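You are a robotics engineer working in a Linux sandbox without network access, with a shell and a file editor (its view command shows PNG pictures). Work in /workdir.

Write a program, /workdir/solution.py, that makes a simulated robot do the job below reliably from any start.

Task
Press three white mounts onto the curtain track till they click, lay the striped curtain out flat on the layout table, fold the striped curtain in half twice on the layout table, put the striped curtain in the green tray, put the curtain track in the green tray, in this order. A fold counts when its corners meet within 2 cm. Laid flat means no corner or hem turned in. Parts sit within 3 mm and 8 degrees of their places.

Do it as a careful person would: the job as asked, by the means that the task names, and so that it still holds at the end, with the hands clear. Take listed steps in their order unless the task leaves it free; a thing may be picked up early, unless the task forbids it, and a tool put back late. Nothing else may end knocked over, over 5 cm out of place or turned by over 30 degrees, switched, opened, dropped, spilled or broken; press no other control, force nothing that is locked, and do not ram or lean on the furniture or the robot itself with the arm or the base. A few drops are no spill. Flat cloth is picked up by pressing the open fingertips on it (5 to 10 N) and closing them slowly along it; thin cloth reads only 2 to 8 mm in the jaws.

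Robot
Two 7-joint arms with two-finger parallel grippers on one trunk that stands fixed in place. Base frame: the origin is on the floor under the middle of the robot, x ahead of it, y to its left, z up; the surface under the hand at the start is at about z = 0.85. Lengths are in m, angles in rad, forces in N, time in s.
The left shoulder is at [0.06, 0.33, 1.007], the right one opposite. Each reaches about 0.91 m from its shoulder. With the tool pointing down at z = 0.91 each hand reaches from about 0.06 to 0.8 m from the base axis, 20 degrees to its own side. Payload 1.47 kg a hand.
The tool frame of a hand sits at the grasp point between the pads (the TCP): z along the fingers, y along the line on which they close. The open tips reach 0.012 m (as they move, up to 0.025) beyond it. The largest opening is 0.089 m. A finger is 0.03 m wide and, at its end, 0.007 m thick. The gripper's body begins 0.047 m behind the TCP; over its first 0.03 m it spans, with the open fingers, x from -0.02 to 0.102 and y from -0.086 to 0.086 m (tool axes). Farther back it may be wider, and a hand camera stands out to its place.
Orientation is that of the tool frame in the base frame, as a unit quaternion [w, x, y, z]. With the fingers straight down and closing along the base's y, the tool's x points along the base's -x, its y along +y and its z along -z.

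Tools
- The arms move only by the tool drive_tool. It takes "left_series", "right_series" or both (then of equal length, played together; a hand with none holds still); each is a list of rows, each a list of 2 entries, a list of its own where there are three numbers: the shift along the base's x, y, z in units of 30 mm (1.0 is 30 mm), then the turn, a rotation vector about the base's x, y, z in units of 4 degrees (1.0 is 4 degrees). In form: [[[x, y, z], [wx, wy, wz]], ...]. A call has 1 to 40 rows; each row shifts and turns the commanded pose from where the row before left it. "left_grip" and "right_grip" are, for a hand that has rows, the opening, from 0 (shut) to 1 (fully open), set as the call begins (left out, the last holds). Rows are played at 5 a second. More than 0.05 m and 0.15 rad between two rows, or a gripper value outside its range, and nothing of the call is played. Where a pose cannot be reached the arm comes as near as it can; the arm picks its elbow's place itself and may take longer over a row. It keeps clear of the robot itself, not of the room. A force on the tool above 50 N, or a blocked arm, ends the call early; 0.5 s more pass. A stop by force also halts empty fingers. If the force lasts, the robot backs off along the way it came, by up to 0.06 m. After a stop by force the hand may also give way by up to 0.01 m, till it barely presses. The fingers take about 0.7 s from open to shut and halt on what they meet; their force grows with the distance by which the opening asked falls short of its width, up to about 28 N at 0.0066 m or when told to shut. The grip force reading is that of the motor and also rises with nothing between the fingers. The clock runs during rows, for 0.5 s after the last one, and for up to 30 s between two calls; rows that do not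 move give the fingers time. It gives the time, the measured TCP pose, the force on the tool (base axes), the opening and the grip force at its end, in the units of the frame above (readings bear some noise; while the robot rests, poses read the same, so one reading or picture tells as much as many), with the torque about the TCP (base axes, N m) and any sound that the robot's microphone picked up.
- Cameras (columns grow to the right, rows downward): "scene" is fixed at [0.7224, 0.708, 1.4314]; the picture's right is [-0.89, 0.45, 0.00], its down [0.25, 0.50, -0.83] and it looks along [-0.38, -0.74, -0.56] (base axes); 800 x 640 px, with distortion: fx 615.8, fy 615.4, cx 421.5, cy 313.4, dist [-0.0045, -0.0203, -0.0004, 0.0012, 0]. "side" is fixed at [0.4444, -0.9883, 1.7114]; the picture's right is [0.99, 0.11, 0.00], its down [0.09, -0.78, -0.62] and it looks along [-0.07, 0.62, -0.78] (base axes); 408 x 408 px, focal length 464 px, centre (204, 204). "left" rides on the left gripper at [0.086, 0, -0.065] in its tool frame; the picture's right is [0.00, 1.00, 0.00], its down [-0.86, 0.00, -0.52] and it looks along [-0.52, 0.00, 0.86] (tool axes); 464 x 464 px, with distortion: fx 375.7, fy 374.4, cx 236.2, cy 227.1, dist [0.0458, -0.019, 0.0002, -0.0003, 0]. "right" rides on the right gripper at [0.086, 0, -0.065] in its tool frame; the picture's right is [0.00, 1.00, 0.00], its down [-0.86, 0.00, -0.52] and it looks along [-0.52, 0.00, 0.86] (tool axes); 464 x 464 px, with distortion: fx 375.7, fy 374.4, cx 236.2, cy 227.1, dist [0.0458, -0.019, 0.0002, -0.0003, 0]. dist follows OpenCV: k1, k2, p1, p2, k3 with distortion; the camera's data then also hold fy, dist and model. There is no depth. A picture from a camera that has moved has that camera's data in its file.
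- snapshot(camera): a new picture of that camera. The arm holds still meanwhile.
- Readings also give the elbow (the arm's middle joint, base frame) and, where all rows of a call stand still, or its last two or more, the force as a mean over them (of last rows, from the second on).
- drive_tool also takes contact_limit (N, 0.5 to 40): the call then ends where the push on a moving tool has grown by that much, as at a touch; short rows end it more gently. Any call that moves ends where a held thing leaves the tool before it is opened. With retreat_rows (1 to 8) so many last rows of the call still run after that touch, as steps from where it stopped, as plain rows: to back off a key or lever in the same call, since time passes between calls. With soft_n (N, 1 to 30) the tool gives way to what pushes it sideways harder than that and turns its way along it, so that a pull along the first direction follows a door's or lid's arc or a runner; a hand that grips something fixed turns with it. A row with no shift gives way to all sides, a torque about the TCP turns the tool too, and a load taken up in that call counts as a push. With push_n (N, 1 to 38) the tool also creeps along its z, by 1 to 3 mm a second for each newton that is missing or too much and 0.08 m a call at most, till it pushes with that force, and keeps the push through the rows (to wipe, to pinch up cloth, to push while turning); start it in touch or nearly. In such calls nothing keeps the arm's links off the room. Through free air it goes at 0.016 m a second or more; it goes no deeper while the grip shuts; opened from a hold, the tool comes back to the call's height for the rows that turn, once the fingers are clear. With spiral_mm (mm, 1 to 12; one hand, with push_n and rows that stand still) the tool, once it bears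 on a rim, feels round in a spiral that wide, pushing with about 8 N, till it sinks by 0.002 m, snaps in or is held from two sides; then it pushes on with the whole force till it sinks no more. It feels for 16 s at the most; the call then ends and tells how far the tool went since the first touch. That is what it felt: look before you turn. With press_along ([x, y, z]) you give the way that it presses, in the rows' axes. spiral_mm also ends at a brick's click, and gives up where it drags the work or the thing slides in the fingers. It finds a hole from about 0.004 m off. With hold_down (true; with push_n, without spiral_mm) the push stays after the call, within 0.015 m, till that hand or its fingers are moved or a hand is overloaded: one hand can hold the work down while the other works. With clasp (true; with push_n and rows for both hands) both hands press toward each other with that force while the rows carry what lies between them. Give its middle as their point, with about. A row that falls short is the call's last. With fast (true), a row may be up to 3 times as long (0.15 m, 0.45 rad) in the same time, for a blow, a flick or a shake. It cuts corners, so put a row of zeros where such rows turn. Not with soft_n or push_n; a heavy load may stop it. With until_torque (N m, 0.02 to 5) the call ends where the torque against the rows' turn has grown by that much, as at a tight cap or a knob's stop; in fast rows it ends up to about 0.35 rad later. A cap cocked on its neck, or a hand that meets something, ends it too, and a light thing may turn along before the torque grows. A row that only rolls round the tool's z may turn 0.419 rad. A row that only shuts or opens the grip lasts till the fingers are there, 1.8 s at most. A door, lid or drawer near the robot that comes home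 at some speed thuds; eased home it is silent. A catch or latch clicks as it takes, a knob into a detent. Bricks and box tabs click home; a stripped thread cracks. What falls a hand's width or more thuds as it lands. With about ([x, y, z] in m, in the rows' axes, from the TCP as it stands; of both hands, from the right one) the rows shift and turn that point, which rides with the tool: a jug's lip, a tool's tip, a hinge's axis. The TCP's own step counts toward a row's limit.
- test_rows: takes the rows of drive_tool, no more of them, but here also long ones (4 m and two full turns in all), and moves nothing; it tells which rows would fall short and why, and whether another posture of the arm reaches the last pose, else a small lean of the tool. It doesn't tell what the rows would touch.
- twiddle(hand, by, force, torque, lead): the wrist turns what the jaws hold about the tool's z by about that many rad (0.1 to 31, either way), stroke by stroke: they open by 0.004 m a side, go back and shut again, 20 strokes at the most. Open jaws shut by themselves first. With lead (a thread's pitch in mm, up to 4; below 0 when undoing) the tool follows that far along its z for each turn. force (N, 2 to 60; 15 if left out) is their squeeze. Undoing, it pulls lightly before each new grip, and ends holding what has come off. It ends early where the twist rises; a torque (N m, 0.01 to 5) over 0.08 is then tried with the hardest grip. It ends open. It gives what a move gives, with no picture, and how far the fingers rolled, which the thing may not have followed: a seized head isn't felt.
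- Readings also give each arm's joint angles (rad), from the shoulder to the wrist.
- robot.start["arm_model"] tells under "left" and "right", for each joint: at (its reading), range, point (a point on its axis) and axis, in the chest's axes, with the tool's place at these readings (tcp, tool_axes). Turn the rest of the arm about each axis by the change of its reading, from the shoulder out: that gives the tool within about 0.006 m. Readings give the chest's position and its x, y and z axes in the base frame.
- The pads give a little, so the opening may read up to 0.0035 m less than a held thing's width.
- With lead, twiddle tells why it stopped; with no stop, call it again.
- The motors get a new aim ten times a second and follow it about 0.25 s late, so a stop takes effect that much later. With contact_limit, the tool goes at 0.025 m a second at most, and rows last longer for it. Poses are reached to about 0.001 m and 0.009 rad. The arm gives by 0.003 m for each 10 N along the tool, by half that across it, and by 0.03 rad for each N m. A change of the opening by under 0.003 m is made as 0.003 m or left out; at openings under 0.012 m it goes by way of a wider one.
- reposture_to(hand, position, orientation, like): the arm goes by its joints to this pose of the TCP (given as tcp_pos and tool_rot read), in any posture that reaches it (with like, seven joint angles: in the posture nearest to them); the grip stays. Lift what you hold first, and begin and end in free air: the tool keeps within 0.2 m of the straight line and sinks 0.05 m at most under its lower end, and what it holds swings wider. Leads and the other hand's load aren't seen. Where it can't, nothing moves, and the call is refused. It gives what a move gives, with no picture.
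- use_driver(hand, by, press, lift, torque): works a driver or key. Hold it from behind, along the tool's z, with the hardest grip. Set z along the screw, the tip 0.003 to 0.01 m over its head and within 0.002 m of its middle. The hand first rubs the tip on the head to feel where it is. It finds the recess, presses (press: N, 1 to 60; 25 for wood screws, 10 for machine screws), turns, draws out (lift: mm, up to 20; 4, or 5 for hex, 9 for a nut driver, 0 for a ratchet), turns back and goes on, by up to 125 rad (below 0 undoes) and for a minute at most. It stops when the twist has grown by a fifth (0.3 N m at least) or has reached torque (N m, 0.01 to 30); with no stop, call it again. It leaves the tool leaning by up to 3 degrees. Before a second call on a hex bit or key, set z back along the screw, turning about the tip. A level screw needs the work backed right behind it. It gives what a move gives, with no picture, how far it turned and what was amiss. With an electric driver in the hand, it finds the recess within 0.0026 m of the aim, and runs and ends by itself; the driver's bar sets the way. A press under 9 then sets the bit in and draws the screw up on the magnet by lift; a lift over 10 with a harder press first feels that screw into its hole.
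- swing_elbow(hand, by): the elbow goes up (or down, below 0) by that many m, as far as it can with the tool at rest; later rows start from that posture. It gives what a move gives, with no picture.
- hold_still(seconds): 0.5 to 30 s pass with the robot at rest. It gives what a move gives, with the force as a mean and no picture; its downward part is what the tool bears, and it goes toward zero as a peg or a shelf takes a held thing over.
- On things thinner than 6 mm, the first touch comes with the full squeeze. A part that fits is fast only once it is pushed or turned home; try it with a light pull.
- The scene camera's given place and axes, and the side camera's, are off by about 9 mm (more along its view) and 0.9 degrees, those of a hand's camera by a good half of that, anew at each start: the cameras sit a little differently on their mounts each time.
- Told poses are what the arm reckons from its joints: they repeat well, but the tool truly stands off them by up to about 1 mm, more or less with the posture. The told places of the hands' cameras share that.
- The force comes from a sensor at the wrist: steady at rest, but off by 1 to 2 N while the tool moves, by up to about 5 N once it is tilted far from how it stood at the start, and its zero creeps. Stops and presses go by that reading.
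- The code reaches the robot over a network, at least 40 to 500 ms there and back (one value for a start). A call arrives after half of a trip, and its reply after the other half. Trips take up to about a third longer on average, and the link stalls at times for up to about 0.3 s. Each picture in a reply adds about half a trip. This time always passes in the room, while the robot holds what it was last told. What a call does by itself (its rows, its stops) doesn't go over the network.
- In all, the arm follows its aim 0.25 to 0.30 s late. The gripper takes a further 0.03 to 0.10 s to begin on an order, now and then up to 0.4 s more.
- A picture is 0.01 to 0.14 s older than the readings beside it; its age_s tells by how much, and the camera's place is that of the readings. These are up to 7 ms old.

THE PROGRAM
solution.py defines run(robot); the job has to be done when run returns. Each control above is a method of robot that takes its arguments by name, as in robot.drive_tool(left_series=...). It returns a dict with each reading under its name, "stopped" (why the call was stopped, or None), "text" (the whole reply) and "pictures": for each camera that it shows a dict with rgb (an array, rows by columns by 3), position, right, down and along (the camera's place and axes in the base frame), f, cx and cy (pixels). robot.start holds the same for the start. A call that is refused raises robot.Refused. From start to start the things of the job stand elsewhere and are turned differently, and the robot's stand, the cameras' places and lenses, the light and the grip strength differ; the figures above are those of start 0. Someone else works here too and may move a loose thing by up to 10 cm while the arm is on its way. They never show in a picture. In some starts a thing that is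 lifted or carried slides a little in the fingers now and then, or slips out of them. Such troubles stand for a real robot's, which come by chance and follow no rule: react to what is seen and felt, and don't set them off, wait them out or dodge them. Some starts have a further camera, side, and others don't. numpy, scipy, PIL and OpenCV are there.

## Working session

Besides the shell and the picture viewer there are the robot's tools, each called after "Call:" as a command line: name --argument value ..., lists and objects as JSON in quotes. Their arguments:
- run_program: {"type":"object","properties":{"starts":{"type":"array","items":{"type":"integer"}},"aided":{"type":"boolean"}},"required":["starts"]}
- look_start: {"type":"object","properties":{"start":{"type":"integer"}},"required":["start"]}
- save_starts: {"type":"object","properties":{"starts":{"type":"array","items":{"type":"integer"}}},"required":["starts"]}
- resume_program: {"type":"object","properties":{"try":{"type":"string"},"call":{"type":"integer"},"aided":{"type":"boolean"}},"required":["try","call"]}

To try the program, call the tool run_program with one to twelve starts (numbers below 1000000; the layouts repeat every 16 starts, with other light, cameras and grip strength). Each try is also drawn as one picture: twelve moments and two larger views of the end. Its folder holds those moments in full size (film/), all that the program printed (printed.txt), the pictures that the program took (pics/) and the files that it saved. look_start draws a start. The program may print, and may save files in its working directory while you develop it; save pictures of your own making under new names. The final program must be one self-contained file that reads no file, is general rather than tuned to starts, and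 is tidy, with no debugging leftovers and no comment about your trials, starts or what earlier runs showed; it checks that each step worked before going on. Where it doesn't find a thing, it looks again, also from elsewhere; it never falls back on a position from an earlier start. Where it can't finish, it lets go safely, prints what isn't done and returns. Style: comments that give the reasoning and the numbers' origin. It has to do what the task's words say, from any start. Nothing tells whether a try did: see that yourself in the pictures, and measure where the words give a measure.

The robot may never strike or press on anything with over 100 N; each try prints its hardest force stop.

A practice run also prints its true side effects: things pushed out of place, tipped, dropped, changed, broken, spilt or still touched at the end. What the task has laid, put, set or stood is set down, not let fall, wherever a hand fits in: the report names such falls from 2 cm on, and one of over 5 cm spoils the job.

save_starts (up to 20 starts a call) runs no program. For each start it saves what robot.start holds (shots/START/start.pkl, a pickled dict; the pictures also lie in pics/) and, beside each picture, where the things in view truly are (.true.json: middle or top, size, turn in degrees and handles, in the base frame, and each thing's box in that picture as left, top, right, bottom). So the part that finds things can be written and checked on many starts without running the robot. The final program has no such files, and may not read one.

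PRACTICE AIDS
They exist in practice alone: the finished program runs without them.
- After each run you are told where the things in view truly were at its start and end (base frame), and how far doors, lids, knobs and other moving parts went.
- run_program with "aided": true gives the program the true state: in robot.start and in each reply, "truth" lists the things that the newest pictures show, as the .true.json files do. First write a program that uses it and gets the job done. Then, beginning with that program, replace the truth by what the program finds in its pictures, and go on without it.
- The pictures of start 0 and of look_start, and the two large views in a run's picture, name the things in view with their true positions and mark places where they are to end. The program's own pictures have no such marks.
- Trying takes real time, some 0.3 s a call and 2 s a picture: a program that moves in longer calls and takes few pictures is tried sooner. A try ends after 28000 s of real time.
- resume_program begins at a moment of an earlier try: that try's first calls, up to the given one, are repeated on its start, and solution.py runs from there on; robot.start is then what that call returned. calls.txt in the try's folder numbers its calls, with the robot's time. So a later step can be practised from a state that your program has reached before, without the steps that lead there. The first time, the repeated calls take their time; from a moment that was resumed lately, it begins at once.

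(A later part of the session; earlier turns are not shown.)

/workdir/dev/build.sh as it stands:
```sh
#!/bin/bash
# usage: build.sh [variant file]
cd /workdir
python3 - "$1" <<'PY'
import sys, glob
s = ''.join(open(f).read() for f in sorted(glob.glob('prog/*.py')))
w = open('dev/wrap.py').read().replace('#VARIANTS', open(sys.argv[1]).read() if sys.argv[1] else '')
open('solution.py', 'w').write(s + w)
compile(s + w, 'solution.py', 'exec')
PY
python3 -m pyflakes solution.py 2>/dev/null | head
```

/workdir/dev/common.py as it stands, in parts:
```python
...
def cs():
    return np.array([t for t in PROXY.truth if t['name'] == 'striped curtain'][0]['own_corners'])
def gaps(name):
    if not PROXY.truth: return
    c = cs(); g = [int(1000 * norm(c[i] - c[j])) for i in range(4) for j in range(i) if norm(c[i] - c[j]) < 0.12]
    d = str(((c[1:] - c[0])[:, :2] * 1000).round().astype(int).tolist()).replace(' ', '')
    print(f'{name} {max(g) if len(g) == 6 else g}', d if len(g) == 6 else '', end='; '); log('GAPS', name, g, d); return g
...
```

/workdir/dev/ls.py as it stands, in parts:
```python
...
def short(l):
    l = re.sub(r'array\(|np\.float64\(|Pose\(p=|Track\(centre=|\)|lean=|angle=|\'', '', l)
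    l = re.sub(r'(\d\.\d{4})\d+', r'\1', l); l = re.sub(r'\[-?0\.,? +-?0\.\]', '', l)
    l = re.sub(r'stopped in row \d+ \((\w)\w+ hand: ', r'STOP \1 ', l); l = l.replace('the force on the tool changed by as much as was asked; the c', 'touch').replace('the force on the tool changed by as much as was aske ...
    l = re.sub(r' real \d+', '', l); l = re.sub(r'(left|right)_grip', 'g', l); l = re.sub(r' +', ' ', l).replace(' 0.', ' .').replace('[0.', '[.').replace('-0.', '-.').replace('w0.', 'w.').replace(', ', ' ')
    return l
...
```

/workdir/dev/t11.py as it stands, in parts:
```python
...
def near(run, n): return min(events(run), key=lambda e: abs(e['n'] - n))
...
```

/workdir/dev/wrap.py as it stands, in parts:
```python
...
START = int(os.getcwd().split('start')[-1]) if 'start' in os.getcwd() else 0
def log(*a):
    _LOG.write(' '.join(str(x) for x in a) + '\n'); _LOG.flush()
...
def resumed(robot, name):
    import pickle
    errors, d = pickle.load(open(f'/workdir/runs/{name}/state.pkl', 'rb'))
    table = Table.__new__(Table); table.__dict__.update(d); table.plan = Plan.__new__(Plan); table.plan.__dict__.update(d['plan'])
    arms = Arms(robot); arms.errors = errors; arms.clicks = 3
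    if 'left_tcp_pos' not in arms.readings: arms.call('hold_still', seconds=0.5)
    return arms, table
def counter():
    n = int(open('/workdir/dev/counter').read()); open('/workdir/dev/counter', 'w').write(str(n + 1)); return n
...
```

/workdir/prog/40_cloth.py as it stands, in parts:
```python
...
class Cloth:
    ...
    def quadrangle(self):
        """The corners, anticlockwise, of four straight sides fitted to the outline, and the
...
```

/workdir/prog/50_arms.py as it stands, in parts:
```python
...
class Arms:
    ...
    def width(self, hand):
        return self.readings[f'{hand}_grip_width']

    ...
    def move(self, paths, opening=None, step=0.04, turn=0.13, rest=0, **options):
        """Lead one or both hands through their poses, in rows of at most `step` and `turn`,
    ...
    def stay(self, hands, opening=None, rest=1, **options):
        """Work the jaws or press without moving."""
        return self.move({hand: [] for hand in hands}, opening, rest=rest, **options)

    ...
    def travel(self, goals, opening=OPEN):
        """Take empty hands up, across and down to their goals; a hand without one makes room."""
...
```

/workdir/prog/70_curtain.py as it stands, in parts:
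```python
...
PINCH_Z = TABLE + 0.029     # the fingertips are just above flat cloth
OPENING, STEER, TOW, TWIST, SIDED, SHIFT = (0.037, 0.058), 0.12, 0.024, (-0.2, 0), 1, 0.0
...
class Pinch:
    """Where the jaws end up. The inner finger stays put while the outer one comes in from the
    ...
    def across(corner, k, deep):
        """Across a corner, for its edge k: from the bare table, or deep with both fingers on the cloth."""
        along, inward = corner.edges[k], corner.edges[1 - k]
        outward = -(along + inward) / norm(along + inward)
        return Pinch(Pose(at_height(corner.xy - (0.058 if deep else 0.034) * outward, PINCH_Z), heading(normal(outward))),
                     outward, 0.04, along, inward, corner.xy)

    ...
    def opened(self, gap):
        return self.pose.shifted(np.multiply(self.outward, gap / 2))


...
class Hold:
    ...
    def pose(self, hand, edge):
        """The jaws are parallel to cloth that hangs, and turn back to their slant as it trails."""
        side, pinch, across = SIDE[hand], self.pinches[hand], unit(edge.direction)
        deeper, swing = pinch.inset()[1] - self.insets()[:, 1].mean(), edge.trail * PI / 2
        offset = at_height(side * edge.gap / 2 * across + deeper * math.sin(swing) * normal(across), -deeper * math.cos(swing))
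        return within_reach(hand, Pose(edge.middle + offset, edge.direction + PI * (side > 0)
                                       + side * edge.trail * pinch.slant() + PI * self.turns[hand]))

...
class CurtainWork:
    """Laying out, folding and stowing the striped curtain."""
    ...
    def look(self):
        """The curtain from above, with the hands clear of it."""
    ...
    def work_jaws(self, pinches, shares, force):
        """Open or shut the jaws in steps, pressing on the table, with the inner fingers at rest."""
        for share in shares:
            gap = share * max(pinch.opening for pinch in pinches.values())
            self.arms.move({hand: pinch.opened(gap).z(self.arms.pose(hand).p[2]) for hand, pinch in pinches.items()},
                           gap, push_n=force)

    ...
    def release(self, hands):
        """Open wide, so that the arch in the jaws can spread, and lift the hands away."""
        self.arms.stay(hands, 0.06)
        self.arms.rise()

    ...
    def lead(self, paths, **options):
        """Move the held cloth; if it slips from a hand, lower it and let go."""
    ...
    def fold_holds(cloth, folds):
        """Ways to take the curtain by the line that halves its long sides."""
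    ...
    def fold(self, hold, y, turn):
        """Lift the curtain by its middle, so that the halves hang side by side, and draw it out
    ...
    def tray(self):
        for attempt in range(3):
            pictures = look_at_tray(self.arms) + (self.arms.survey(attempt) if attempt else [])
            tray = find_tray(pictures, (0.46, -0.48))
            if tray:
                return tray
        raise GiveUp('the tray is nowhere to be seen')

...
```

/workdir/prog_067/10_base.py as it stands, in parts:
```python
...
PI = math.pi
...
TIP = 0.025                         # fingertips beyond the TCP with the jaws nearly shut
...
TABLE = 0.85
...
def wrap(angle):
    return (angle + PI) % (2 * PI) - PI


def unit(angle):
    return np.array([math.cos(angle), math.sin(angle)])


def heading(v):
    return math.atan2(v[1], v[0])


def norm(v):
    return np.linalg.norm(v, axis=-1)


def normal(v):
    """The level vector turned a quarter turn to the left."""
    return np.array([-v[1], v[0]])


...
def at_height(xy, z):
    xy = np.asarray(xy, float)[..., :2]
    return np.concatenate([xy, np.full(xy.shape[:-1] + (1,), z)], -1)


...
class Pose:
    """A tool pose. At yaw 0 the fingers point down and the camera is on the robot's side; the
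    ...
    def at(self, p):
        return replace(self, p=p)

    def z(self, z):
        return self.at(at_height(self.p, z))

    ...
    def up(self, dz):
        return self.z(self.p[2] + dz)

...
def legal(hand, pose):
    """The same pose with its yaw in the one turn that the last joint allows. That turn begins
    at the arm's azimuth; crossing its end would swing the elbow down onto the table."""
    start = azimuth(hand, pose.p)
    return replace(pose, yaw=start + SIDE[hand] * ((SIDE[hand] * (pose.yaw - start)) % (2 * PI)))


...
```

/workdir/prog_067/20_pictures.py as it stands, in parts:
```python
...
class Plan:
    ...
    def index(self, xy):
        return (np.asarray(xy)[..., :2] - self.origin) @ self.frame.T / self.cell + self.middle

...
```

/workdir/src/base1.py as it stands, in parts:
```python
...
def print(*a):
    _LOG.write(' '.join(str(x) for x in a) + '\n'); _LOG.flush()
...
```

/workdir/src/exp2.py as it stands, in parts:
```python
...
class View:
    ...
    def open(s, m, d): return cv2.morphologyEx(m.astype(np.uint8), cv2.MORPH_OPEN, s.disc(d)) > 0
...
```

```bash
cd /workdir; diff <(sed -n '/    def tow(/,/^# ====/p' runs/067_start32/solution.py) <(sed -n '/    def tow(/,/^# ====/p' runs/069_start44/solution.py) | head -70; diff <(sed -n '/    def fold(/,/    def well/p' runs/067_start32/solution.py) <(sed -n '/    def fold(/,/    def well/p' runs/069_start44/solution.py); cd dev; python3 ls.py 067_start38 -a -c | sed -n '/> tow/,$p' | cut -c1-170 | head -50;  python3 ls.py 069_start44 -a -c | sed -n '/> tow/,$p' | cut -c1-170 | head -36
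```

```text
28c28
<         """Bring the packet into the tray; returns it as it then lies, and whether it is in."""
---
>         """Bring the packet into the tray."""
30,31c30
<             tray = self.tray()
<             self.tow(cloth, tray)
---
>             self.tow(cloth, self.tray())
34,37c33,36
<                 return cloth, True
<             if cloth.flaw(2) > 0.035:
<                 break
<         return cloth, False
---
>                 return
>         raise GiveUp('it is not wholly in the tray')
> 
> 
39a39,57
> def steps(arms):
>     """Do the job, yielding after each of STEPS."""
>     arms.calibrate()
>     track = TrackWork(arms)
>     track.fit_mounts()
>     yield
>     curtain = CurtainWork(arms, track.park_track())
>     packet = curtain.fold_twice()
>     yield
>     curtain.stow(packet)
>     yield
>     track.into_tray(curtain.tray())
>     yield
> 
> 
> STEPS = ('pressing the mounts on', 'laying out and folding the curtain',
>          'putting the curtain in the tray', 'putting the track in the tray')
> 
> 
41c59
<     arms = Arms(robot)
---
>     arms, done = Arms(robot), 0
43,47c61,62
<         arms.calibrate()
<         track = TrackWork(arms)
<         curtain = CurtainWork(arms, track.park_track())
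<         place = curtain.into_tray(curtain.fold_twice(curtain.lay_flat()))
<         track.into_tray(place)
---
>         for _ in steps(arms):
>             done += 1
49,51c64,66
<     except GiveUp as trouble:
<         print(f'Not done: {trouble}.')
<     arms.travel({})
---
>     except (GiveUp, robot.Refused) as trouble:
>         print(f'Not done: {STEPS[done]} ({trouble})', *STEPS[done + 1:], sep='; ')
>     arms.withdraw()
20,234c20
<     def fold_twice(self, cloth):
<         """Fold the flat curtain; returns it as it then lies, and whether that is right."""
<         for folds, (y, turn) in enumerate(((0, 0), (STEER, PI / 2) if STEER else (0.04, 0))):
<             for _ in range(3):      # a pinch that takes nothing leaves it as it was
<                 ways = self.fold_holds(cloth, folds)
<                 if ways:
<                     self.fold(min(ways, key=lambda hold: hold.cost), y, turn)
<                 cloth = self.look()
<                 if cloth.flaw(folds) > 0.04:
<                     break
<             if not self.well_folded(cloth, folds + 1):
<                 return cloth, False
<         return cloth, True
< 
<     # -- stowing
< 
<     def tray(self):
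<         for attempt in range(3):
<             pictures = look_at_tray(self.arms) + (self.arms.survey(attempt) if attempt else [])
<             tray = find_tray(pictures, (0.46, -0.48))
<             if tray:
<                 return tray
<         raise GiveUp('the tray is nowhere to be seen')
< 
<     def tow(self, cloth, tray):
<         """Draw the packet by the middle of its second crease over the rim and into the tray.
<         It stays low and under tension all the way; if it hung, its layers would part."""
<         box = cloth.quadrangle()[0]
<         sides = [(box[k - 1], box[k]) for k in range(4) if norm(box[k] - box[k - 1]) > norm(box[k - 1] - box[k - 2])]
<         a, b = max(sides, key=lambda side: sum(side) @ (1, -1))
<         inward = normal(b - a) / norm(b - a)
<         if not self.pinch({'right': Pinch(Pose(at_height((a + b) / 2 + TOW * inward, PINCH_Z), heading(a - b)), -inward, TOW + 0.016)}):
<             return
<         start = self.arms.pose('right')
<         way = 0.4 * norm(start.p[:2] - tray.across(0.14))
<         # A Bezier curve that sets out square to the crease and comes in square to the tray's side.
<         knots = np.array([start.p[:2], start.p[:2] - way * inward, tray.across(0.14 + way), tray.across(0.14)])
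<         points = [np.array([(1 - t) ** 3, 3 * t * (1 - t) ** 2, 3 * t * t * (1 - t), t ** 3]) @ knots
<                   for t in np.linspace(0, 1, 12)[1:]] + [tray.across(v) for v in np.linspace(0.11, -0.085, 8)]
<         path, tail = [], start.p[:2] + 0.1 * inward
<         for xy in points:
<             # The packet follows like a trailer, and the jaws turn with it.
<             tail = xy + 0.1 * (tail - xy) / norm(tail - xy)
<             height = np.interp((xy - tray.centre) @ normal(unit(tray.angle)),
<                                [-0.085, 0.03, 0.1, 0.17, 0.24], [0.02, 0.055, 0.085, 0.085, 0.02])
<             path.append(Pose(at_height(xy, TABLE + TIP + height), start.yaw + wrap(heading(tail - xy) - heading(inward))))
<         if self.lead({'right': path[:6]}) and self.lead({'right': path[6:16]}) and self.lead({'right': path[16:]}):
<             self.release(['right'])
<         self.near = self.arms.pose('right').p[:2] + (0, 0.08)
< 
<     def stow(self, cloth):
<         """Bring the packet into the tray; returns it as it then lies, and whether it is in."""
<         for _ in range(3):
<             tray = self.tray()
<             self.tow(cloth, tray)
<             cloth = self.look()
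<             if self.tray().holds(cloth.outline):
<                 return cloth, True
<             if cloth.flaw(2) > 0.035:
<                 break
<         return cloth, False
< # ---------------------------------------------------------------------------------- the job
< 
< def run(robot):
<     arms = Arms(robot)
<     try:
<         arms.calibrate()
<         track = TrackWork(arms)
<         curtain = CurtainWork(arms, track.park_track())
<         place = curtain.into_tray(curtain.fold_twice(curtain.lay_flat()))
<         track.into_tray(place)
<         print('Done.')
<     except GiveUp as trouble:
<         print(f'Not done: {trouble}.')
<     arms.travel({})
< 
< 
< # ======================= DEV WRAPPER (not part of the final program)
< import os, time, traceback, builtins, functools
< _LOG = open('log.txt', 'w')
< START = int(os.getcwd().split('start')[-1]) if 'start' in os.getcwd() else 0
< def log(*a):
<     _LOG.write(' '.join(str(x) for x in a) + '\n'); _LOG.flush()
< np.set_printoptions(precision=4, suppress=True, legacy='1.25')
< class _Proxy:
<     def __init__(s, r): s.r = r; s.start = r.start; s.Refused = r.Refused; s.n = 0; s.clock = r.start.get('clock', 0); s.truth = r.start.get('truth')
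<     def __getattr__(s, name):
<         def f(**kw):
<             t = time.time(); r = getattr(s.r, name)(**kw); s.n += 1
<             opts = {k: (round(v, 2) if isinstance(v, float) else v) for k, v in kw.items() if not k.endswith('series') and k not in ('position', 'orientation', 'like')}
<             rows = [f'{k[0]}{len(v)}' for k, v in kw.items() if k.endswith('series')]
<             extra = [l[:150] for l in r['text'].split('\n') if not l.startswith(('left', 'right', 'chest', 'clock', 'taken', 'stopped'))]
<             line = f'[{s.n} {name[:5]} {" ".join(rows)} {opts} t={r.get("clock", s.clock):.0f} real {time.time() - t:.0f}] {(r["stopped"] or "")[:90]} {" ".join(extra)}'
<             s.clock = r.get('clock', s.clock)
<             if 'left_tcp_pos' in r:
<                 for h in HANDS:
<                     if r[h + '_tcp_pos'][2] < 0.96 or r[h + '_grip_force'] > 5 or r['stopped']:
<                         line += f' | {h[0]} {r[h + "_tcp_pos"]} F{r[h + "_contact_force"]} w{r[h + "_grip_width"]} gf{r[h + "_grip_force"]}'
<             log(line)
<             if 'left_elbow' in r and name != 'snapshot': log('   J', *[f"{h[0]} {np.round(r[h + '_joint angles'], 1).tolist()} e{np.round(r[h + '_elbow'], 2).tolist()}" for h in HANDS])
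<             if r.get('truth'):
<                 s.truth = r['truth']
<                 for t in r['truth']:
<                     if t['name'] == 'striped curtain': log('   T curtain', t['own_corners'], 'top', t['top_z'], 'open', t['lies_open'])
<                 log('   T', *[f"{t['name'][-5:]} {t['centre']} y{t.get('yaw')} t{t.get('tilt')};" for t in r['truth'] if t['name'] in ('track mount', 'curtain track')])
<             return r
<         return f
< def _trace(cls, *names):
<     for name in names:
<         def deco(fn, name=name):
<             @functools.wraps(fn)
<             def g(*a, **k):
<                 log('>', name, *[x for x in a[1:] if isinstance(x, (str, int, float, Pose, Track))]); r = fn(*a, **k)
<                 if isinstance(r, (bool, Track, np.ndarray, tuple)) or cls is None: log('<', name, r)
<                 if isinstance(r, Scene): log('< scene', r.track, 'loose', [(m.head[:2].round(4).tolist(), *([] if m.upright() else [m.axis.round(2).tolist()])) for m in r.loose], 'bare', r.bare, 'edge', r.table.edge)
<                 if isinstance(r, Cloth):
<                     q = r.quadrangle(); log('< cloth', 'flaw %.3f' % r.flaw(), 'rag %.3f' % q[1], 'box', q[0].round(3).tolist(), 'corners', [(c.xy.round(3).tolist(), int(c.taped), int(c.clear)) for c in r.corners()])
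<                 return r
<             return g
<         if cls is None: globals()[name] = deco(globals()[name])
<         elif hasattr(cls, name): setattr(cls, name, deco(getattr(cls, name)))
< def resumed(robot, name):
<     import pickle
<     errors, d = pickle.load(open(f'/workdir/runs/{name}/state.pkl', 'rb'))
<     table = Table.__new__(Table); table.__dict__.update(d); table.plan = Plan.__new__(Plan); table.plan.__dict__.update(d['plan'])
<     arms = Arms(robot); arms.errors = errors; arms.clicks = 3
<     if 'left_tcp_pos' not in arms.readings: arms.call('hold_still', seconds=0.5)
<     return arms, table
< def counter():
<     n = int(open('/workdir/dev/counter').read()); open('/workdir/dev/counter', 'w').write(str(n + 1)); return n
< def see(arms, text=''):
<     arms.call('snapshot', camera='scene')
<     for t in arms.readings.get('truth') or []:
<         if t['name'] == 'striped curtain': 
<             c = np.array(t['own_corners']); print(text, (c * 1000).round().astype(int).tolist(), t['top_z'], t['lies_open'], 'gaps', [int(1000 * norm(c[i] - c[j])) for i in range(4) for j in range(i) if norm(c[i] - c[j]) < 0.1]); return c
< class Late(Exception): pass
< def close(self, cloth, z):
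<     self.arms.travel({'left': overhead((cloth.centre[0] - 0.03, cloth.centre[1]), z)}); self.arms.look('left')
< def cs():
<     return np.array([t for t in PROXY.truth if t['name'] == 'striped curtain'][0]['own_corners'])
< def gaps(name):
<     if not PROXY.truth: return
<     c = cs(); g = [int(1000 * norm(c[i] - c[j])) for i in range(4) for j in range(i) if norm(c[i] - c[j]) < 0.12]
<     d = str(((c[1:] - c[0])[:, :2] * 1000).round().astype(int).tolist()).replace(' ', '')
<     print(f'{name} {max(g) if len(g) == 6 else g}', d if len(g) == 6 else '', end='; '); log('GAPS', name, g, d); return g
< _call = Arms.call
< def call(self, *a, **k):
<     if PROXY.clock > LIMIT: raise Late()
<     return _call(self, *a, **k)
< Arms.call = call
< LIMIT = 300
< for _n in ('drag', 'lay', 'shake_out', 'unpinch'):
<     def _d(fn, n=_n):
<         def g(*a, **k): print(n[0], end=''); return fn(*a, **k)
<         return g
<     setattr(CurtainWork, _n, _d(getattr(CurtainWork, _n)))
< def quick_clear(arms, work):
<     scene = work.survey(); edge = scene.table.edge
<     for m in list(scene.loose):
<         if m.head[0] < edge + 0.53 and abs(m.head[1]) < 0.3:
<             ways = sorted(work.mount_grasps(scene, [m]), key=lambda w: w[0])
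<             if not ways: continue
<             _, hand, _, yaw, pitch, shift, _ = ways[0]; g = legal(hand, m.grasp(yaw, pitch, shift))
<             arms.travel({hand: g.drawn_back(0.06)}, 0.06); arms.move({hand: g}); arms.stay([hand], 0, rest=2)
<             arms.move({hand: [g.z(0.97), legal(hand, g.at([edge - 0.06, 0.1 * SIDE[hand], 0.97]))]}, step=0.07, turn=0.28, fast=True); arms.stay([hand], 0.06)
<             scene.loose.remove(m)
<     for _ in range(3):
<         o = scene.track.outline()
<         if (o[:, 1] < -0.23).all() or (o[:, 0] > edge + 0.53).all(): break
<         places = [Track(xy, angle) for xy in grid(np.arange(0.5, 0.75, 0.01), (-0.41,)) for angle in (PI / 2 - 0.2, PI / 2, PI / 2 + 0.2)]
<         place = max(places, key=lambda place: min(scene.room(place.outline(), track=False), 0.06) - 0.01 * place.centre[0])
<         work.move_track(scene, place, detour=(-0.045, 0.28))
<         scene = Scene(arms.survey(), work.first)
<     return scene.table
< def well_folded(self, cloth, folds):
<     log('> checked', folds); close(self, cloth, 1.15 if folds == 1 else 1.07); gaps(f'F{folds}')
<     return cloth.flaw(folds) < 0.05
< CurtainWork.well_folded = well_folded
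< def stroke(arms, cloth):
<     box = cloth.quadrangle()[0]; c = cs()[:, :2]
<     x, y = c[1][0] + 0.045, box[:, 1].min()
<     pose = legal('right', Pose([x, y + 0.02, 0.93], 0)); arms.travel({'right': pose}, 0)
<     for h in (0.009, 0.006, 0.004):
<         p = pose.z(TABLE + TIP + h)
<         arms.move({'right': [p, p.shifted((0, 0.035)), p.shifted((0, 0.035)).up(0.025), p.up(0.025)]}, step=0.012); gaps(f's{h}')
< STARTS = list(range(32, 44))
< def run(robot):
<     global OPENING, SIDED, SHIFT, TOW, LIMIT, K, TWIST
<     K = STARTS.index(START)
<     arms = Arms(robot); arms.calibrate(); work = TrackWork(arms); LIMIT = 160
<     try:
<         curtain = CurtainWork(arms, quick_clear(arms, work)); print('t%d;' % PROXY.clock, end=' '); LIMIT = PROXY.clock + 215
<         d = dict(curtain.table.__dict__); d['plan'] = dict(d['plan'].__dict__)
<         import pickle; pickle.dump((arms.errors, d), open('state.pkl', 'wb'))
<         w, TWIST, SIDED = ((0.058, (-0.2, 0), 1), (0.05, (-0.2, 0.2), 1), (0.068, (-0.2, 0.2), 1), (0.058, (-0.25, 0.25), 0))[K % 4]; OPENING = 0.037, w
<         TOW = (0.024, 0.034, 0.044)[K % 3]
<         print(w, TWIST, SIDED, TOW, end=' '); log('VAR', w, TWIST, SIDED)
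<         cloth = curtain.lay_flat(True); print(' flaw %.3f' % cloth.flaw(), end='; ')
<         cloth, ok = curtain.fold_twice(cloth); print('t%d' % PROXY.clock, end='; ')
<         if ok:
<             if K // 4 != 1: stroke(arms, cloth); cloth = curtain.look()
<             curtain.tow(cloth, curtain.tray()); gaps('tray'); cloth = curtain.look(); print('t%d' % PROXY.clock)
<     except GiveUp as t: print('Not done', t)
<     except Late: return print('late')
< 
< _trace(TrackWork, 'survey', 'move_track', 'take', 'fit_one', 'stand_mount', 'seat', 'press', 'press_all', 'into_tray', 'right_mount')
< _trace(CurtainWork, 'look', 'pinch', 'drag', 'lay', 'fold', 'spread', 'tow', 'shake_out', 'pull_aside', 'lay_flat', 'unfold')
< _trace(None, 'find_stud', 'find_held_mount', 'find_tray')
< _run = run
< def run(robot):
<     global PROXY
<     PROXY = _Proxy(robot)
<     try: _run(PROXY)
<     except Exception: log(traceback.format_exc()); print(traceback.format_exc()[-300:])
<     log('END cpu', time.process_time())
---
>     def well_folded(self, cloth, folds):
127 > tow
127 > pinch
 [128 drive l9 r9 {fast: True g: .45 g: .45} t=200]
 [129 drive r2 {} t=201] | r [.3332 -.1345 .9453] F[-.1 .1 .4] w.04 gf0.1
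 [130 drive r3 {} t=202] | r [.3332 -.1348 .8789] F[-.3 .2 .4] w.04 gf0.1
 [131 drive r2 {push_n: 7} t=203] | r [.335 -.1338 .876] F[-1.5 .2 5.8] w.0405 gf0.8
 [132 drive r1 {push_n: 7 g: .34} t=204] | r [.3349 -.1296 .8768] F[1.0 .1 5.7] w.0295 gf0.2
 [133 drive r1 {push_n: 7 g: .22} t=205] | r [.3331 -.1249 .8774] F[.8 -2.1 8.4] w.0205 gf1.3
    T curtain [[.248 .033 .854] [.239 .021 .855] [.239 .032 .851] [.25 .034 .852]] top .865 open .25
 [134 drive r1 {push_n: 7 g: .11} t=207] | r [.3339 -.1198 .8774] F[.4 -1.4 8.0] w.0075 gf3.9
    T curtain [[.248 .032 .854] [.239 .02 .855] [.239 .032 .851] [.25 .034 .852]] top .88 open .24
 [135 drive r1 {push_n: 7 g: .0} t=207] | r [.334 -.1146 .8774] F[.0 -1.7 6.3] w.0073 gf3.6
    T curtain [[.247 .034 .854] [.239 .022 .855] [.238 .034 .851] [.249 .036 .852]] top .88 open .23
 [136 drive r3 {} t=209] | r [.3332 -.1151 .8821] F[.1 -.1 1.0] w.0027 gf27.2
 [137 drive r6 {} t=210] | r [.3606 -.2104 .9126] F[-.1 .3 .0] w.0027 gf27.1
    T curtain [[.237 -.097 .854] [.234 -.113 .855] [.229 -.1 .851] [.239 -.095 .852]] top .903 open .22
 [138 drive r13 {} t=214] | r [.3838 -.4324 .9207] F[-.2 .3 .0] w.0027 gf27.4
    T curtain [[.275 -.308 .857] [.271 -.32 .859] [.269 -.305 .855] [.278 -.305 .856]] top .909 open .21
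 [139 drive r3 {} t=215] | r [.3844 -.516 .8947] F[-.2 .3 .4] w.0027 gf27.4
    T curtain [[.278 -.379 .857] [.274 -.391 .859] [.272 -.376 .855] [.281 -.376 .856]] top .891 open .23
 [140 drive r1 {g: .67} t=216] | r [.3841 -.5161 .8942] F[-.3 .1 .2] w.06 gf0.2
    T curtain [[.278 -.378 .857] [.274 -.39 .859] [.272 -.376 .855] [.281 -.376 .856]] top .871 open .26
 [141 drive r2 {} t=217]
141 GAPS tray [12 6 14 3 15 9] [[-4,-12],[-6,2],[3,2]]
 [142 drive l9 r9 {fast: True g: 1.0 g: 1.0} t=220]
 [143 snaps {camera: right} t=220]
143 < cloth flaw .203 rag .004 box [[.284 -.541] [.488 -.533] [.478 -.365] [.274 -.377]] corners [([.287 -.54] 0 0 ([.486 -.532] 0 0 ([.477 -.366] 0 0 ([.278 -.378] 0 1]
143 END cpu 10.1775
211 > tow
211 > pinch
 [212 drive l9 r9 {fast: True g: .45 g: .45} t=350]
 [213 drive r2 {} t=350] | r [.3378 -.1315 .9458] F[-.2 -.2 .0] w.04 gf0.0
 [214 drive r3 {} t=352] | r [.3385 -.1314 .8794] F[.0 -.4 .0] w.04 gf0.1
 [215 drive r2 {push_n: 7} t=353] | r [.3394 -.1309 .8759] F[-1.2 .0 5.4] w.0404 gf0.6
 [216 drive r1 {push_n: 7 g: .34} t=354] | r [.3393 -.1264 .8763] F[1.0 .1 6.6] w.0308 gf0.5
 [217 drive r1 {push_n: 7 g: .22} t=356] | r [.3381 -.122 .877] F[-.4 -.3 7.5] w.02 gf0.2
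 [218 drive r1 {push_n: 7 g: .11} t=356] | r [.3389 -.1177 .8775] F[-.6 -1.9 7.8] w.0112 gf8.2
    T curtain [[.25 .039 .853] [.243 .024 .854] [.242 .031 .851] [.251 .041 .852]] top .873 open .25
 [219 drive r1 {push_n: 7 g: .0} t=358] | r [.3393 -.1116 .8776] F[-.7 -1.0 6.6] w.0092 gf23.6
    T curtain [[.25 .042 .853] [.242 .027 .854] [.242 .034 .851] [.251 .044 .852]] top .875 open .25
 [220 drive r3 {} t=359] | r [.338 -.1118 .8821] F[-.1 -.1 .1] w.0092 gf23.2
    T curtain [[.25 .042 .853] [.242 .027 .854] [.242 .035 .851] [.251 .044 .852]] top .878 open .25
 [221 drive r8 {} t=361] | r [.3629 -.2892 .8945] F[-.1 .1 -.1] w.0088 gf23.0
    T curtain [[.254 -.14 .853] [.251 -.162 .855] [.247 -.147 .851] [.255 -.137 .852]] top .885 open .25
 [222 drive r16 {} t=365] | r [.3871 -.5816 .9208] F[-.2 .0 -.2] w.0088 gf23.4
    T curtain [[.288 -.444 .873] [.282 -.465 .86] [.282 -.444 .861] [.289 -.444 .874]] top .911 open .22
 [223 drive r3 {} t=367] | r [.3875 -.6641 .8948] F[-.1 -.1 .0] w.0088 gf23.0
    T curtain [[.295 -.502 .858] [.287 -.529 .859] [.289 -.507 .855] [.296 -.499 .857]] top .885 open .25
 [224 drive r1 {g: .67} t=369] | r [.3871 -.6648 .8951] F[-.1 -.2 .0] w.0604 gf0.0
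    T curtain [[.295 -.502 .858] [.287 -.529 .859] [.289 -.507 .855] [.296 -.499 .857]] top .88 open .26
 [225 drive r2 {} t=370]
225 GAPS tray [28 8 22 3 31 10] [[-8,-27],[-6,-5],[1,3]]
 [226 drive l9 r9 {fast: True g: 1.0 g: 1.0} t=373]
 [227 snaps {camera: right} t=373]
227 < cloth flaw .203 rag .004 box [[.284 -.675] [.488 -.682] [.496 -.517] [.293 -.5]] corners [([.289 -.675] 0 0 ([.485 -.682] 0 0 ([.495 -.518] 0 0 ([.299 -.501] 0 0]
 [228 drive l6 r6 {fast: True g: 1.0 g: 1.0} t=375]
 [229 snaps {camera: right} t=375]
229 < find_tray Tray(centre=[ .387 -.58 ] .0
 [230 drive l4 r4 {fast: True g: 1.0 g: 1.0} t=377]
 [231 snaps {camera: right} t=377]
231 < find_tray Tray(centre=[ .387 -.58 ] .0
231 > into_tray
 [232 drive l4 r4 {fast: True g: 1.0 g: 1.0} t=378]
 [233 snaps {camera: right} t=378]
```

```bash
cd /workdir/dev; cat > var24.py <<'E'
exec(open('/workdir/dev/common.py').read())
def pinch(self, pinches, forces=(7, 10, 10), shut=0.0):
    arms, todo = self.arms, pinches
    for hand, p in pinches.items(): p.pose = legal(hand, p.pose)
    force = forces[0]; opening = max(p.opening for p in todo.values())
    poses = {hand: p.opened(opening) for hand, p in todo.items()}
    arms.travel({hand: pose.z(0.945) for hand, pose in poses.items()}, opening)
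    arms.move(poses, step=0.03); arms.stay(todo, rest=2, push_n=force)
    self.work_jaws(todo, (0.75, 0.5, 0.25, (SHUT if len(todo) == 2 else 0) / opening), force)
    arms.move({hand: arms.pose(hand).up(0.008) for hand in todo}, rest=2)
    print('w', [round(arms.width(h) * 1000, 1) for h in todo], [arms.readings[h + '_grip_force'] for h in todo], end=' ')
    return True
CurtainWork.pinch = pinch
_hang = CurtainWork.hang
def hang(self, *a):
    r = _hang(self, *a); c = cs(); print('hang z', ((c[1:, 2] - c[0, 2]) * 1000).round().astype(int).tolist(), end=' '); return r
CurtainWork.hang = hang
def tow(self, cloth, tray):
    box = cloth.quadrangle()[0]
    sides = [(box[k - 1], box[k]) for k in range(4) if norm(box[k] - box[k - 1]) > norm(box[k - 1] - box[k - 2])]
    a, b = max(sides, key=lambda side: sum(side) @ (1, -1))
    inward = normal(b - a) / norm(b - a)
    self.pinch({'right': Pinch(Pose(at_height((a + b) / 2 + TOW * inward, PINCH_Z), heading(a - b)), -inward, TOW + 0.016)})
    gaps('pinched')
    start = self.arms.pose('right')
    way = 0.4 * norm(start.p[:2] - tray.across(0.14))
    knots = np.array([start.p[:2], start.p[:2] - way * inward, tray.across(0.14 + way), tray.across(0.14)])
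    points = [np.array([(1 - t) ** 3, 3 * t * (1 - t) ** 2, 3 * t * t * (1 - t), t ** 3]) @ knots
              for t in np.linspace(0, 1, 12)[1:]] + [tray.across(v) for v in np.linspace(0.11, END[0][0], 7)]
    path, tail = [], start.p[:2] + 0.1 * inward
    for xy in points:
        tail = xy + 0.1 * (tail - xy) / norm(tail - xy)
        height = np.interp((xy - tray.centre) @ normal(unit(tray.angle)), [0.17, 0.24], [END[0][1], 0.02])
        path.append(Pose(at_height(xy, TABLE + TIP + height), start.yaw + wrap(heading(tail - xy) - heading(inward))))
    self.lead({'right': path[:6]}); gaps('leg1')
    self.lead({'right': path[6:]}); gaps('in')
    self.lead({'right': [path[-1].at(at_height(tray.across(v), TABLE + TIP + h)) for v, h in END[1:]]}); gaps('low')
    self.release(['right'])
def run(robot):
    global LIMIT, SHUT, TOW, END
    LIMIT = 9999; k = counter()
    SHUT, TOW, END = [(0.008, 0.024, [(-0.05, 0.085), (-0.085, 0.02)]),
                      (0.006, 0.019, [(-0.05, 0.085), (-0.085, 0.02)]),
                      (0.0, 0.024, [(-0.04, 0.115), (-0.085, 0.02)]),
                      (0.010, 0.019, [(-0.06, 0.085), (-0.075, 0.04)])][k]
    print(k, SHUT, TOW, END)
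    arms, table = resumed(robot, f'069_start{START}')
    W = CurtainWork(arms, table); W.handled = True; W.near = np.array([0.33, 0.0])
    c = W.look()
    W.fold(min(W.fold_holds(c, 1), key=lambda h: h.cost), STEER, PI / 2); gaps('F2'); c = W.look()
    tow(W, c, W.tray()); gaps('tray'); print(cs()[0], 'open', [t['lies_open'] for t in PROXY.truth if t['name'] == 'striped curtain'])
E
echo 0 > counter; ./build.sh dev/var24.py
```

```text
(no output)
```

Call:
resume_program --try "069_start50" --call 184 --aided true

```text
start 50: the program ran to its end; ended at 358 s after 42 calls; force stops 0; side effects: none; picture: runs/070_start50/film.png
truly, at the start (base frame, m): curtain track middle [0.623, -0.159, 0.86], turned 87.0 degrees; track mount middle [0.613, 0.039, 0.861], turned 8.0 degrees; track mount middle [0.697, -0.12, 0.861], turned -12.0 degrees; track mount middle [0.51, 0.138, 0.861], turned -68.0 degrees; striped curtain middle [0.315, 0.329, 0.869], its own corners [[0.294, 0.44, 0.851], [0.204, 0.316, 0.852], [0.415, 0.228, 0.851], [0.408, 0.413, 0.851]], 24% lying open; layout table top [0.44, -0.05, 0.85], turned -90.0 degrees; green tray top [0.385, -0.43, 0.854], turned -90.0 degrees; kit tray middle [0.385, -0.43, 0.867], turned -90.0 degrees
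truly, at the end (base frame, m): curtain track middle [0.649, -0.409, 0.86], turned 90.0 degrees; track mount middle [0.649, -0.409, 0.873], turned 37.0 degrees; track mount middle [0.649, -0.294, 0.873], turned -27.0 degrees; track mount middle [0.649, -0.524, 0.873], turned -38.0 degrees; striped curtain middle [0.257, 0.003, 0.863], its own corners [[0.252, 0.07, 0.851], [0.175, -0.03, 0.874], [0.181, -0.051, 0.851], [0.308, -0.038, 0.851]], 17% lying open; layout table top [0.44, -0.05, 0.85], turned -90.0 degrees; green tray top [0.385, -0.43, 0.854], turned -90.0 degrees; kit tray middle [0.385, -0.43, 0.867], turned -90.0 degrees; lining carpet piece middle [0.452, -0.732, 0.851], its own corners [[0.33, -0.607, 0.854], [0.325, -0.845, 0.851], [0.566, -0.852, 0.852], [0.571, -0.613, 0.851]], 100% lying open; van curtain middle [0.38, 0.699, 0.851], its own corners [[0.217, 0.909, 0.851], [0.217, 0.505, 0.851], [0.535, 0.497, 0.851], [0.534, 0.899, 0.851]], 100% lying open; fabric swatch middle [0.85, -0.468, 0.852], its own corners [[0.75, -0.419, 0.851], [0.751, -0.419, 0.854], [0.95, -0.424, 0.853], [0.949, -0.422, 0.851]], 51% lying open; dust mask middle [0.8, -0.78, 0.882], turned 20.0 degrees
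0 0.008 0.024 [(-0.05, 0.085), (-0.085, 0.02)]
w [6.4, 6.7] [0.0, 0.6] hang z [49, 27, 0] F2 [34] ; w [0.0] [12.2] pinched [31] ; leg1 [31] ; in [31] ; low [31] ; tray [31] ; [0.252 0.07  0.851] open [0.17]
```

Call:
resume_program --try "069_start50" --call 184 --aided true

```text
start 50: the program ran to its end; ended at 356 s after 42 calls; force stops 0; side effects: none; picture: runs/071_start50/film.png
truly, at the start (base frame, m): curtain track middle [0.623, -0.159, 0.86], turned 87.0 degrees; track mount middle [0.613, 0.039, 0.861], turned 8.0 degrees; track mount middle [0.697, -0.12, 0.861], turned -12.0 degrees; track mount middle [0.51, 0.138, 0.861], turned -68.0 degrees; striped curtain middle [0.315, 0.329, 0.869], its own corners [[0.294, 0.44, 0.851], [0.204, 0.316, 0.852], [0.415, 0.228, 0.851], [0.408, 0.413, 0.851]], 24% lying open; layout table top [0.44, -0.05, 0.85], turned -90.0 degrees; green tray top [0.385, -0.43, 0.854], turned -90.0 degrees; kit tray middle [0.385, -0.43, 0.867], turned -90.0 degrees
truly, at the end (base frame, m): curtain track middle [0.649, -0.409, 0.86], turned 90.0 degrees; track mount middle [0.649, -0.409, 0.873], turned 37.0 degrees; track mount middle [0.649, -0.294, 0.873], turned -27.0 degrees; track mount middle [0.649, -0.524, 0.873], turned -38.0 degrees; striped curtain middle [0.3, 0.061, 0.853], its own corners [[0.173, 0.063, 0.855], [0.179, 0.048, 0.851], [0.185, 0.071, 0.851], [0.174, 0.07, 0.851]], 26% lying open; layout table top [0.44, -0.05, 0.85], turned -90.0 degrees; green tray top [0.385, -0.43, 0.854], turned -90.0 degrees; kit tray middle [0.385, -0.43, 0.867], turned -90.0 degrees; lining carpet piece middle [0.452, -0.732, 0.851], its own corners [[0.33, -0.607, 0.854],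 [0.325, -0.845, 0.851], [0.566, -0.852, 0.852], [0.571, -0.613, 0.851]], 100% lying open; van curtain middle [0.38, 0.699, 0.851], its own corners [[0.217, 0.909, 0.851], [0.217, 0.505, 0.851], [0.535, 0.497, 0.851], [0.534, 0.899, 0.851]], 100% lying open; fabric swatch middle [0.85, -0.468, 0.852], its own corners [[0.75, -0.419, 0.851], [0.751, -0.419, 0.854], [0.95, -0.424, 0.853], [0.949, -0.422, 0.851]], 51% lying open; dust mask middle [0.8, -0.78, 0.882], turned 20.0 degrees
1 0.006 0.019 [(-0.05, 0.085), (-0.085, 0.02)]
w [3.5, 3.5] [5.1, 3.1] hang z [15, -2, -5] F2 22 [[7,-14],[12,8],[1,7]]; w [0.0] [5.9] pinched 23 [[6,-15],[12,8],[1,7]]; leg1 23 [[6,-15],[12,8],[1,7]]; in 23 [[6,-15],[12,8],[1,7]]; low 23 [[6,-15],[12,8],[1,7]]; tray 23 [[6,-15],[12,8],[1,7]]; [0.173 0.063 0.855] open [0.26]
```

Call:
resume_program --try "069_start50" --call 184 --aided true

```text
start 50: the program ran to its end; ended at 343 s after 34 calls; force stops 0; side effects: none; picture: runs/072_start50/film.png
truly, at the start (base frame, m): curtain track middle [0.623, -0.159, 0.86], turned 87.0 degrees; track mount middle [0.613, 0.039, 0.861], turned 8.0 degrees; track mount middle [0.697, -0.12, 0.861], turned -12.0 degrees; track mount middle [0.51, 0.138, 0.861], turned -68.0 degrees; striped curtain middle [0.315, 0.329, 0.869], its own corners [[0.294, 0.44, 0.851], [0.204, 0.316, 0.852], [0.415, 0.228, 0.851], [0.408, 0.413, 0.851]], 24% lying open; layout table top [0.44, -0.05, 0.85], turned -90.0 degrees; green tray top [0.385, -0.43, 0.854], turned -90.0 degrees; kit tray middle [0.385, -0.43, 0.867], turned -90.0 degrees
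truly, at the end (base frame, m): curtain track middle [0.649, -0.409, 0.86], turned 90.0 degrees; track mount middle [0.649, -0.409, 0.873], turned 37.0 degrees; track mount middle [0.649, -0.294, 0.873], turned -27.0 degrees; track mount middle [0.649, -0.524, 0.873], turned -38.0 degrees; striped curtain middle [0.392, -0.457, 0.858], its own corners [[0.301, -0.369, 0.859], [0.3, -0.38, 0.857], [0.304, -0.373, 0.855], [0.307, -0.365, 0.855]], 25% lying open; layout table top [0.44, -0.05, 0.85], turned -90.0 degrees; green tray top [0.385, -0.43, 0.854], turned -90.0 degrees; kit tray middle [0.385, -0.43, 0.867], turned -90.0 degrees; lining carpet piece middle [0.452, -0.732, 0.851], its own corners [[0.33, -0.607, 0.854], [0.325, -0.845, 0.851], [0.566, -0.852, 0.852], [0.571, -0.613, 0.851]], 100% lying open; van curtain middle [0.38, 0.699, 0.851], its own corners [[0.217, 0.909, 0.851], [0.217, 0.505, 0.851], [0.535, 0.497, 0.851], [0.534, 0.899, 0.851]], 100% lying open
2 0.0 0.024 [(-0.04, 0.115), (-0.085, 0.02)]
w [3.2, 3.2] [3.7, 10.7] hang z [14, -2, -6] F2 20 [[-6,-12],[1,-2],[5,5]]; w [3.2] [18.5] pinched 20 [[-5,-12],[2,-3],[6,5]]; leg1 19 [[-3,-13],[2,-2],[4,5]]; in 15 [[1,-10],[4,-2],[5,5]]; low 16 [[-1,-11],[3,-4],[6,4]]; tray 16 [[-1,-11],[3,-4],[6,4]]; [ 0.301 -0.369  0.859] open [0.25]
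```

Call:
resume_program --try "069_start50" --call 184 --aided true

```text
start 50: the program ran to its end; ended at 359 s after 42 calls; force stops 0; side effects: none; picture: runs/073_start50/film.png
truly, at the start (base frame, m): curtain track middle [0.623, -0.159, 0.86], turned 87.0 degrees; track mount middle [0.613, 0.039, 0.861], turned 8.0 degrees; track mount middle [0.697, -0.12, 0.861], turned -12.0 degrees; track mount middle [0.51, 0.138, 0.861], turned -68.0 degrees; striped curtain middle [0.315, 0.329, 0.869], its own corners [[0.294, 0.44, 0.851], [0.204, 0.316, 0.852], [0.415, 0.228, 0.851], [0.408, 0.413, 0.851]], 24% lying open; layout table top [0.44, -0.05, 0.85], turned -90.0 degrees; green tray top [0.385, -0.43, 0.854], turned -90.0 degrees; kit tray middle [0.385, -0.43, 0.867], turned -90.0 degrees
truly, at the end (base frame, m): curtain track middle [0.649, -0.409, 0.86], turned 90.0 degrees; track mount middle [0.649, -0.409, 0.873], turned 37.0 degrees; track mount middle [0.649, -0.294, 0.873], turned -27.0 degrees; track mount middle [0.649, -0.524, 0.873], turned -38.0 degrees; striped curtain middle [0.265, 0.025, 0.861], its own corners [[0.231, 0.164, 0.855], [0.139, 0.022, 0.846], [0.148, 0.024, 0.852], [0.237, -0.125, 0.851]], 35% lying open; layout table top [0.44, -0.05, 0.85], turned -90.0 degrees; green tray top [0.385, -0.43, 0.854], turned -90.0 degrees; kit tray middle [0.385, -0.43, 0.867], turned -90.0 degrees; lining carpet piece middle [0.452, -0.732, 0.851], its own corners [[0.33, -0.607, 0.854], [0.325, -0.845, 0.851], [0.566, -0.852, 0.852], [0.571, -0.613, 0.851]], 100% lying open; van curtain middle [0.38, 0.699, 0.851], its own corners [[0.217, 0.909, 0.851], [0.217, 0.505, 0.851], [0.535,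 0.497, 0.851], [0.534, 0.899, 0.851]], 100% lying open; fabric swatch middle [0.85, -0.468, 0.852], its own corners [[0.75, -0.419, 0.851], [0.751, -0.419, 0.854], [0.95, -0.424, 0.853], [0.949, -0.422, 0.851]], 51% lying open; dust mask middle [0.8, -0.78, 0.882], turned 20.0 degrees
3 0.01 0.019 [(-0.06, 0.085), (-0.075, 0.04)]
w [9.0, 9.3] [0.0, 0.8] hang z [-10, -2, -4] F2 [12] ; w [0.0] [0.1] pinched [10] ; leg1 [10] ; in [10] ; low [10] ; tray [10] ; [0.231 0.164 0.855] open [0.35]
```

```bash
cd /workdir/dev; cat > f7.py <<'E'
# F1 regression data: shear of the laid cloth, crease line relative to the true corners, result
import sys, re, ast, glob, math, numpy as np
np.set_printoptions(legacy='1.25', precision=3, suppress=True)
I = lambda v: str(np.round(v).astype(int).tolist()).replace(' ', '')
rows = []
for run in sys.argv[1:]:
  for f in sorted(glob.glob(f'/workdir/runs/{run}_start*/log.txt')):
    on = False; rec = []
    for l in open(f):
        if l.startswith('> fold 0'): on = True; rec.append(dict(first=None, hands=None, ws=None))
        elif l.startswith('> look'): on = False
        if not on: continue
        r = rec[-1]
        if l.startswith('['):
            cur = {h: (np.array(ast.literal_eval(p)) * 1000, float(w) * 1000) for h, p, w in re.findall(r'\| ([lr]) (\[[^\]]*\]) F\[[^\]]*\] w([\d.]+)', l)}
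            if r['hands'] is None and len(cur) == 2 and cur['l'][0][2] < 885: r['hands'] = cur
            if len(cur) == 2 and cur['l'][0][2] > 950 and r['ws'] is None: r['ws'] = [cur[h][1] for h in 'lr']
        if l.startswith('   T curtain'):
            c = np.array(ast.literal_eval(l[l.index('[['):l.index(']]') + 2]))[:, :2] * 1000
            if r['first'] is None: r['first'] = c
            r['last'] = c
    for r in rec:
        if r['ws'] is None: continue
        c, e = r['first'], r['last']
        o = np.argsort(c[:, 0]); near = sorted(o[:2], key=lambda i: -c[i, 1]); far = sorted(o[2:], key=lambda i: -c[i, 1])
        long = (c[far] - c[near]).mean(0); short = (c[near[0]] - c[near[1]] + c[far[0]] - c[far[1]]) / 2
        if np.linalg.norm(long) < 380: continue
        g = math.atan2(-short[0], short[1]) - math.atan2(long[1], long[0])
        L, R = r['hands']['l'][0][:2], r['hands']['r'][0][:2]
        cr = math.atan2(-(L - R)[0], (L - R)[1]) - math.atan2(-short[0], short[1])
        off = ((L + R) / 2 - c.mean(0)) @ long / np.linalg.norm(long)
        dl, dr = e[far[0]] - e[near[0]], e[far[1]] - e[near[1]]
        print(f.split('/')[-2].replace('_start', '.'), 'near', near, 'len', I([np.linalg.norm(c[far[k]] - c[near[k]]) for k in (0, 1)]), 'wid', I([np.linalg.norm(c[s[0]] - c[s[1]]) for s in (near, far)]), 'gamma %.3f crease %.3f off %.1f' % (g, cr, off), 'w', I(r['ws']), 'far-near L', I(dl), 'R', I(dr))
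        rows.append([g, cr, off, (dl + dr)[1] / 2, (dl - dr)[0], (dl + dr)[0] / 2, (dl - dr)[1]])
rows = np.array(rows); print('mean', rows.mean(0), 'sd', rows.std(0))
for k, name in ((3, 'yshift'), (4, 'xdiff'), (5, 'xmean'), (6, 'ydiff')):
    A = np.c_[rows[:, :3], np.ones(len(rows))]; co = np.linalg.lstsq(A, rows[:, k], rcond=None)[0]; print(name, co, 'res %.1f' % (rows[:, k] - A @ co).std())
E
python3 f7.py 066 067 069
```

```text
066.14 near [1, 2] len [406,413] wid [327,328] gamma -0.035 crease 0.002 off 1.1 w [2,2] far-near L [0,14] R [2,9]
066.17 near [1, 2] len [401,408] wid [325,326] gamma -0.025 crease -0.016 off 4.5 w [2,2] far-near L [4,11] R [2,11]
066.18 near [1, 2] len [402,410] wid [328,329] gamma -0.010 crease -0.019 off 1.7 w [2,2] far-near L [3,12] R [-3,8]
066.20 near [1, 2] len [405,414] wid [326,326] gamma -0.022 crease -0.016 off 2.1 w [2,2] far-near L [3,13] R [-1,8]
066.22 near [1, 2] len [409,406] wid [324,325] gamma -0.040 crease 0.000 off 1.3 w [2,2] far-near L [2,15] R [1,12]
066.24 near [1, 2] len [395,409] wid [324,324] gamma -0.047 crease -0.003 off 1.4 w [2,2] far-near L [-4,17] R [3,10]
066.25 near [1, 2] len [400,412] wid [326,328] gamma -0.008 crease -0.034 off 3.7 w [2,2] far-near L [6,10] R [-1,7]
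066.26 near [1, 2] len [403,408] wid [324,327] gamma -0.017 crease -0.018 off 0.1 w [2,2] far-near L [3,14] R [-4,6]
066.7 near [1, 2] len [402,409] wid [325,324] gamma -0.038 crease -0.007 off 1.7 w [2,2] far-near L [3,14] R [1,13]
067.32 near [1, 2] len [404,414] wid [325,330] gamma -0.023 crease -0.012 off 0.1 w [2,2] far-near L [2,15] R [1,8]
067.33 near [1, 2] len [401,409] wid [327,322] gamma -0.032 crease -0.012 off 0.9 w [2,2] far-near L [6,15] R [0,13]
067.34 near [1, 2] len [405,410] wid [328,329] gamma 0.004 crease -0.008 off 0.1 w [2,2] far-near L [2,3] R [-2,0]
067.36 near [1, 2] len [402,405] wid [327,313] gamma -0.046 crease -0.005 off 3.1 w [2,2] far-near L [3,10] R [2,12]
067.38 near [1, 2] len [405,409] wid [329,321] gamma -0.037 crease -0.012 off 2.2 w [2,2] far-near L [4,13] R [2,16]
067.40 near [1, 2] len [405,408] wid [328,322] gamma -0.035 crease 0.007 off -0.4 w [2,2] far-near L [2,11] R [3,11]
067.41 near [1, 2] len [404,412] wid [330,327] gamma -0.026 crease -0.010 off 3.0 w [2,2] far-near L [3,12] R [3,12]
067.42 near [1, 2] len [402,411] wid [326,330] gamma -0.023 crease -0.017 off 2.1 w [2,2] far-near L [1,14] R [-1,8]
067.43 near [1, 2] len [400,402] wid [325,319] gamma -0.045 crease -0.002 off 5.7 w [2,2] far-near L [8,11] R [4,14]
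069.44 near [1, 2] len [399,414] wid [329,333] gamma -0.012 crease -0.012 off 2.9 w [2,2] far-near L [4,13] R [-1,5]
069.46 near [1, 2] len [405,413] wid [324,327] gamma -0.011 crease -0.006 off 0.1 w [2,2] far-near L [3,9] R [1,2]
069.47 near [1, 2] len [403,415] wid [331,330] gamma -0.016 crease -0.013 off 1.1 w [2,2] far-near L [-1,9] R [1,4]
069.48 near [3, 0] len [404,412] wid [332,330] gamma 0.010 crease -0.024 off 1.5 w [2,2] far-near L [5,3] R [-2,1]
069.49 near [1, 2] len [400,414] wid [326,332] gamma -0.007 crease -0.016 off 2.3 w [2,2] far-near L [1,11] R [-1,2]
069.50 near [1, 2] len [400,412] wid [326,330] gamma -0.007 crease -0.021 off 2.2 w [2,2] far-near L [3,11] R [-5,4]
069.51 near [3, 0] len [400,416] wid [334,330] gamma 0.011 crease -0.029 off 2.6 w [2,2] far-near L [4,1] R [3,2]
069.52 near [1, 2] len [401,415] wid [326,330] gamma -0.018 crease -0.015 off 1.5 w [2,2] far-near L [3,12] R [0,6]
069.54 near [3, 0] len [404,406] wid [333,329] gamma 0.007 crease -0.026 off 0.3 w [2,2] far-near L [4,7] R [-4,2]
069.55 near [1, 2] len [387,413] wid [323,328] gamma 0.007 crease -0.040 off 4.9 w [2,2] far-near L [6,13] R [-1,6]
mean [-0.019 -0.014  1.932  9.375  2.857  1.536  3.607] sd [0.017 0.01  1.482 3.661 3.461 1.535 3.468]
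yshift [-277.259 -207.734   -0.249    1.657] res 1.4
xdiff [  44.318 -152.342    0.04     1.554] res 2.6
xmean [ 0.016 46.739  0.688  0.845] res 1.2
ydiff [ 26.055 -87.121  -0.96    4.774] res 3.0
```

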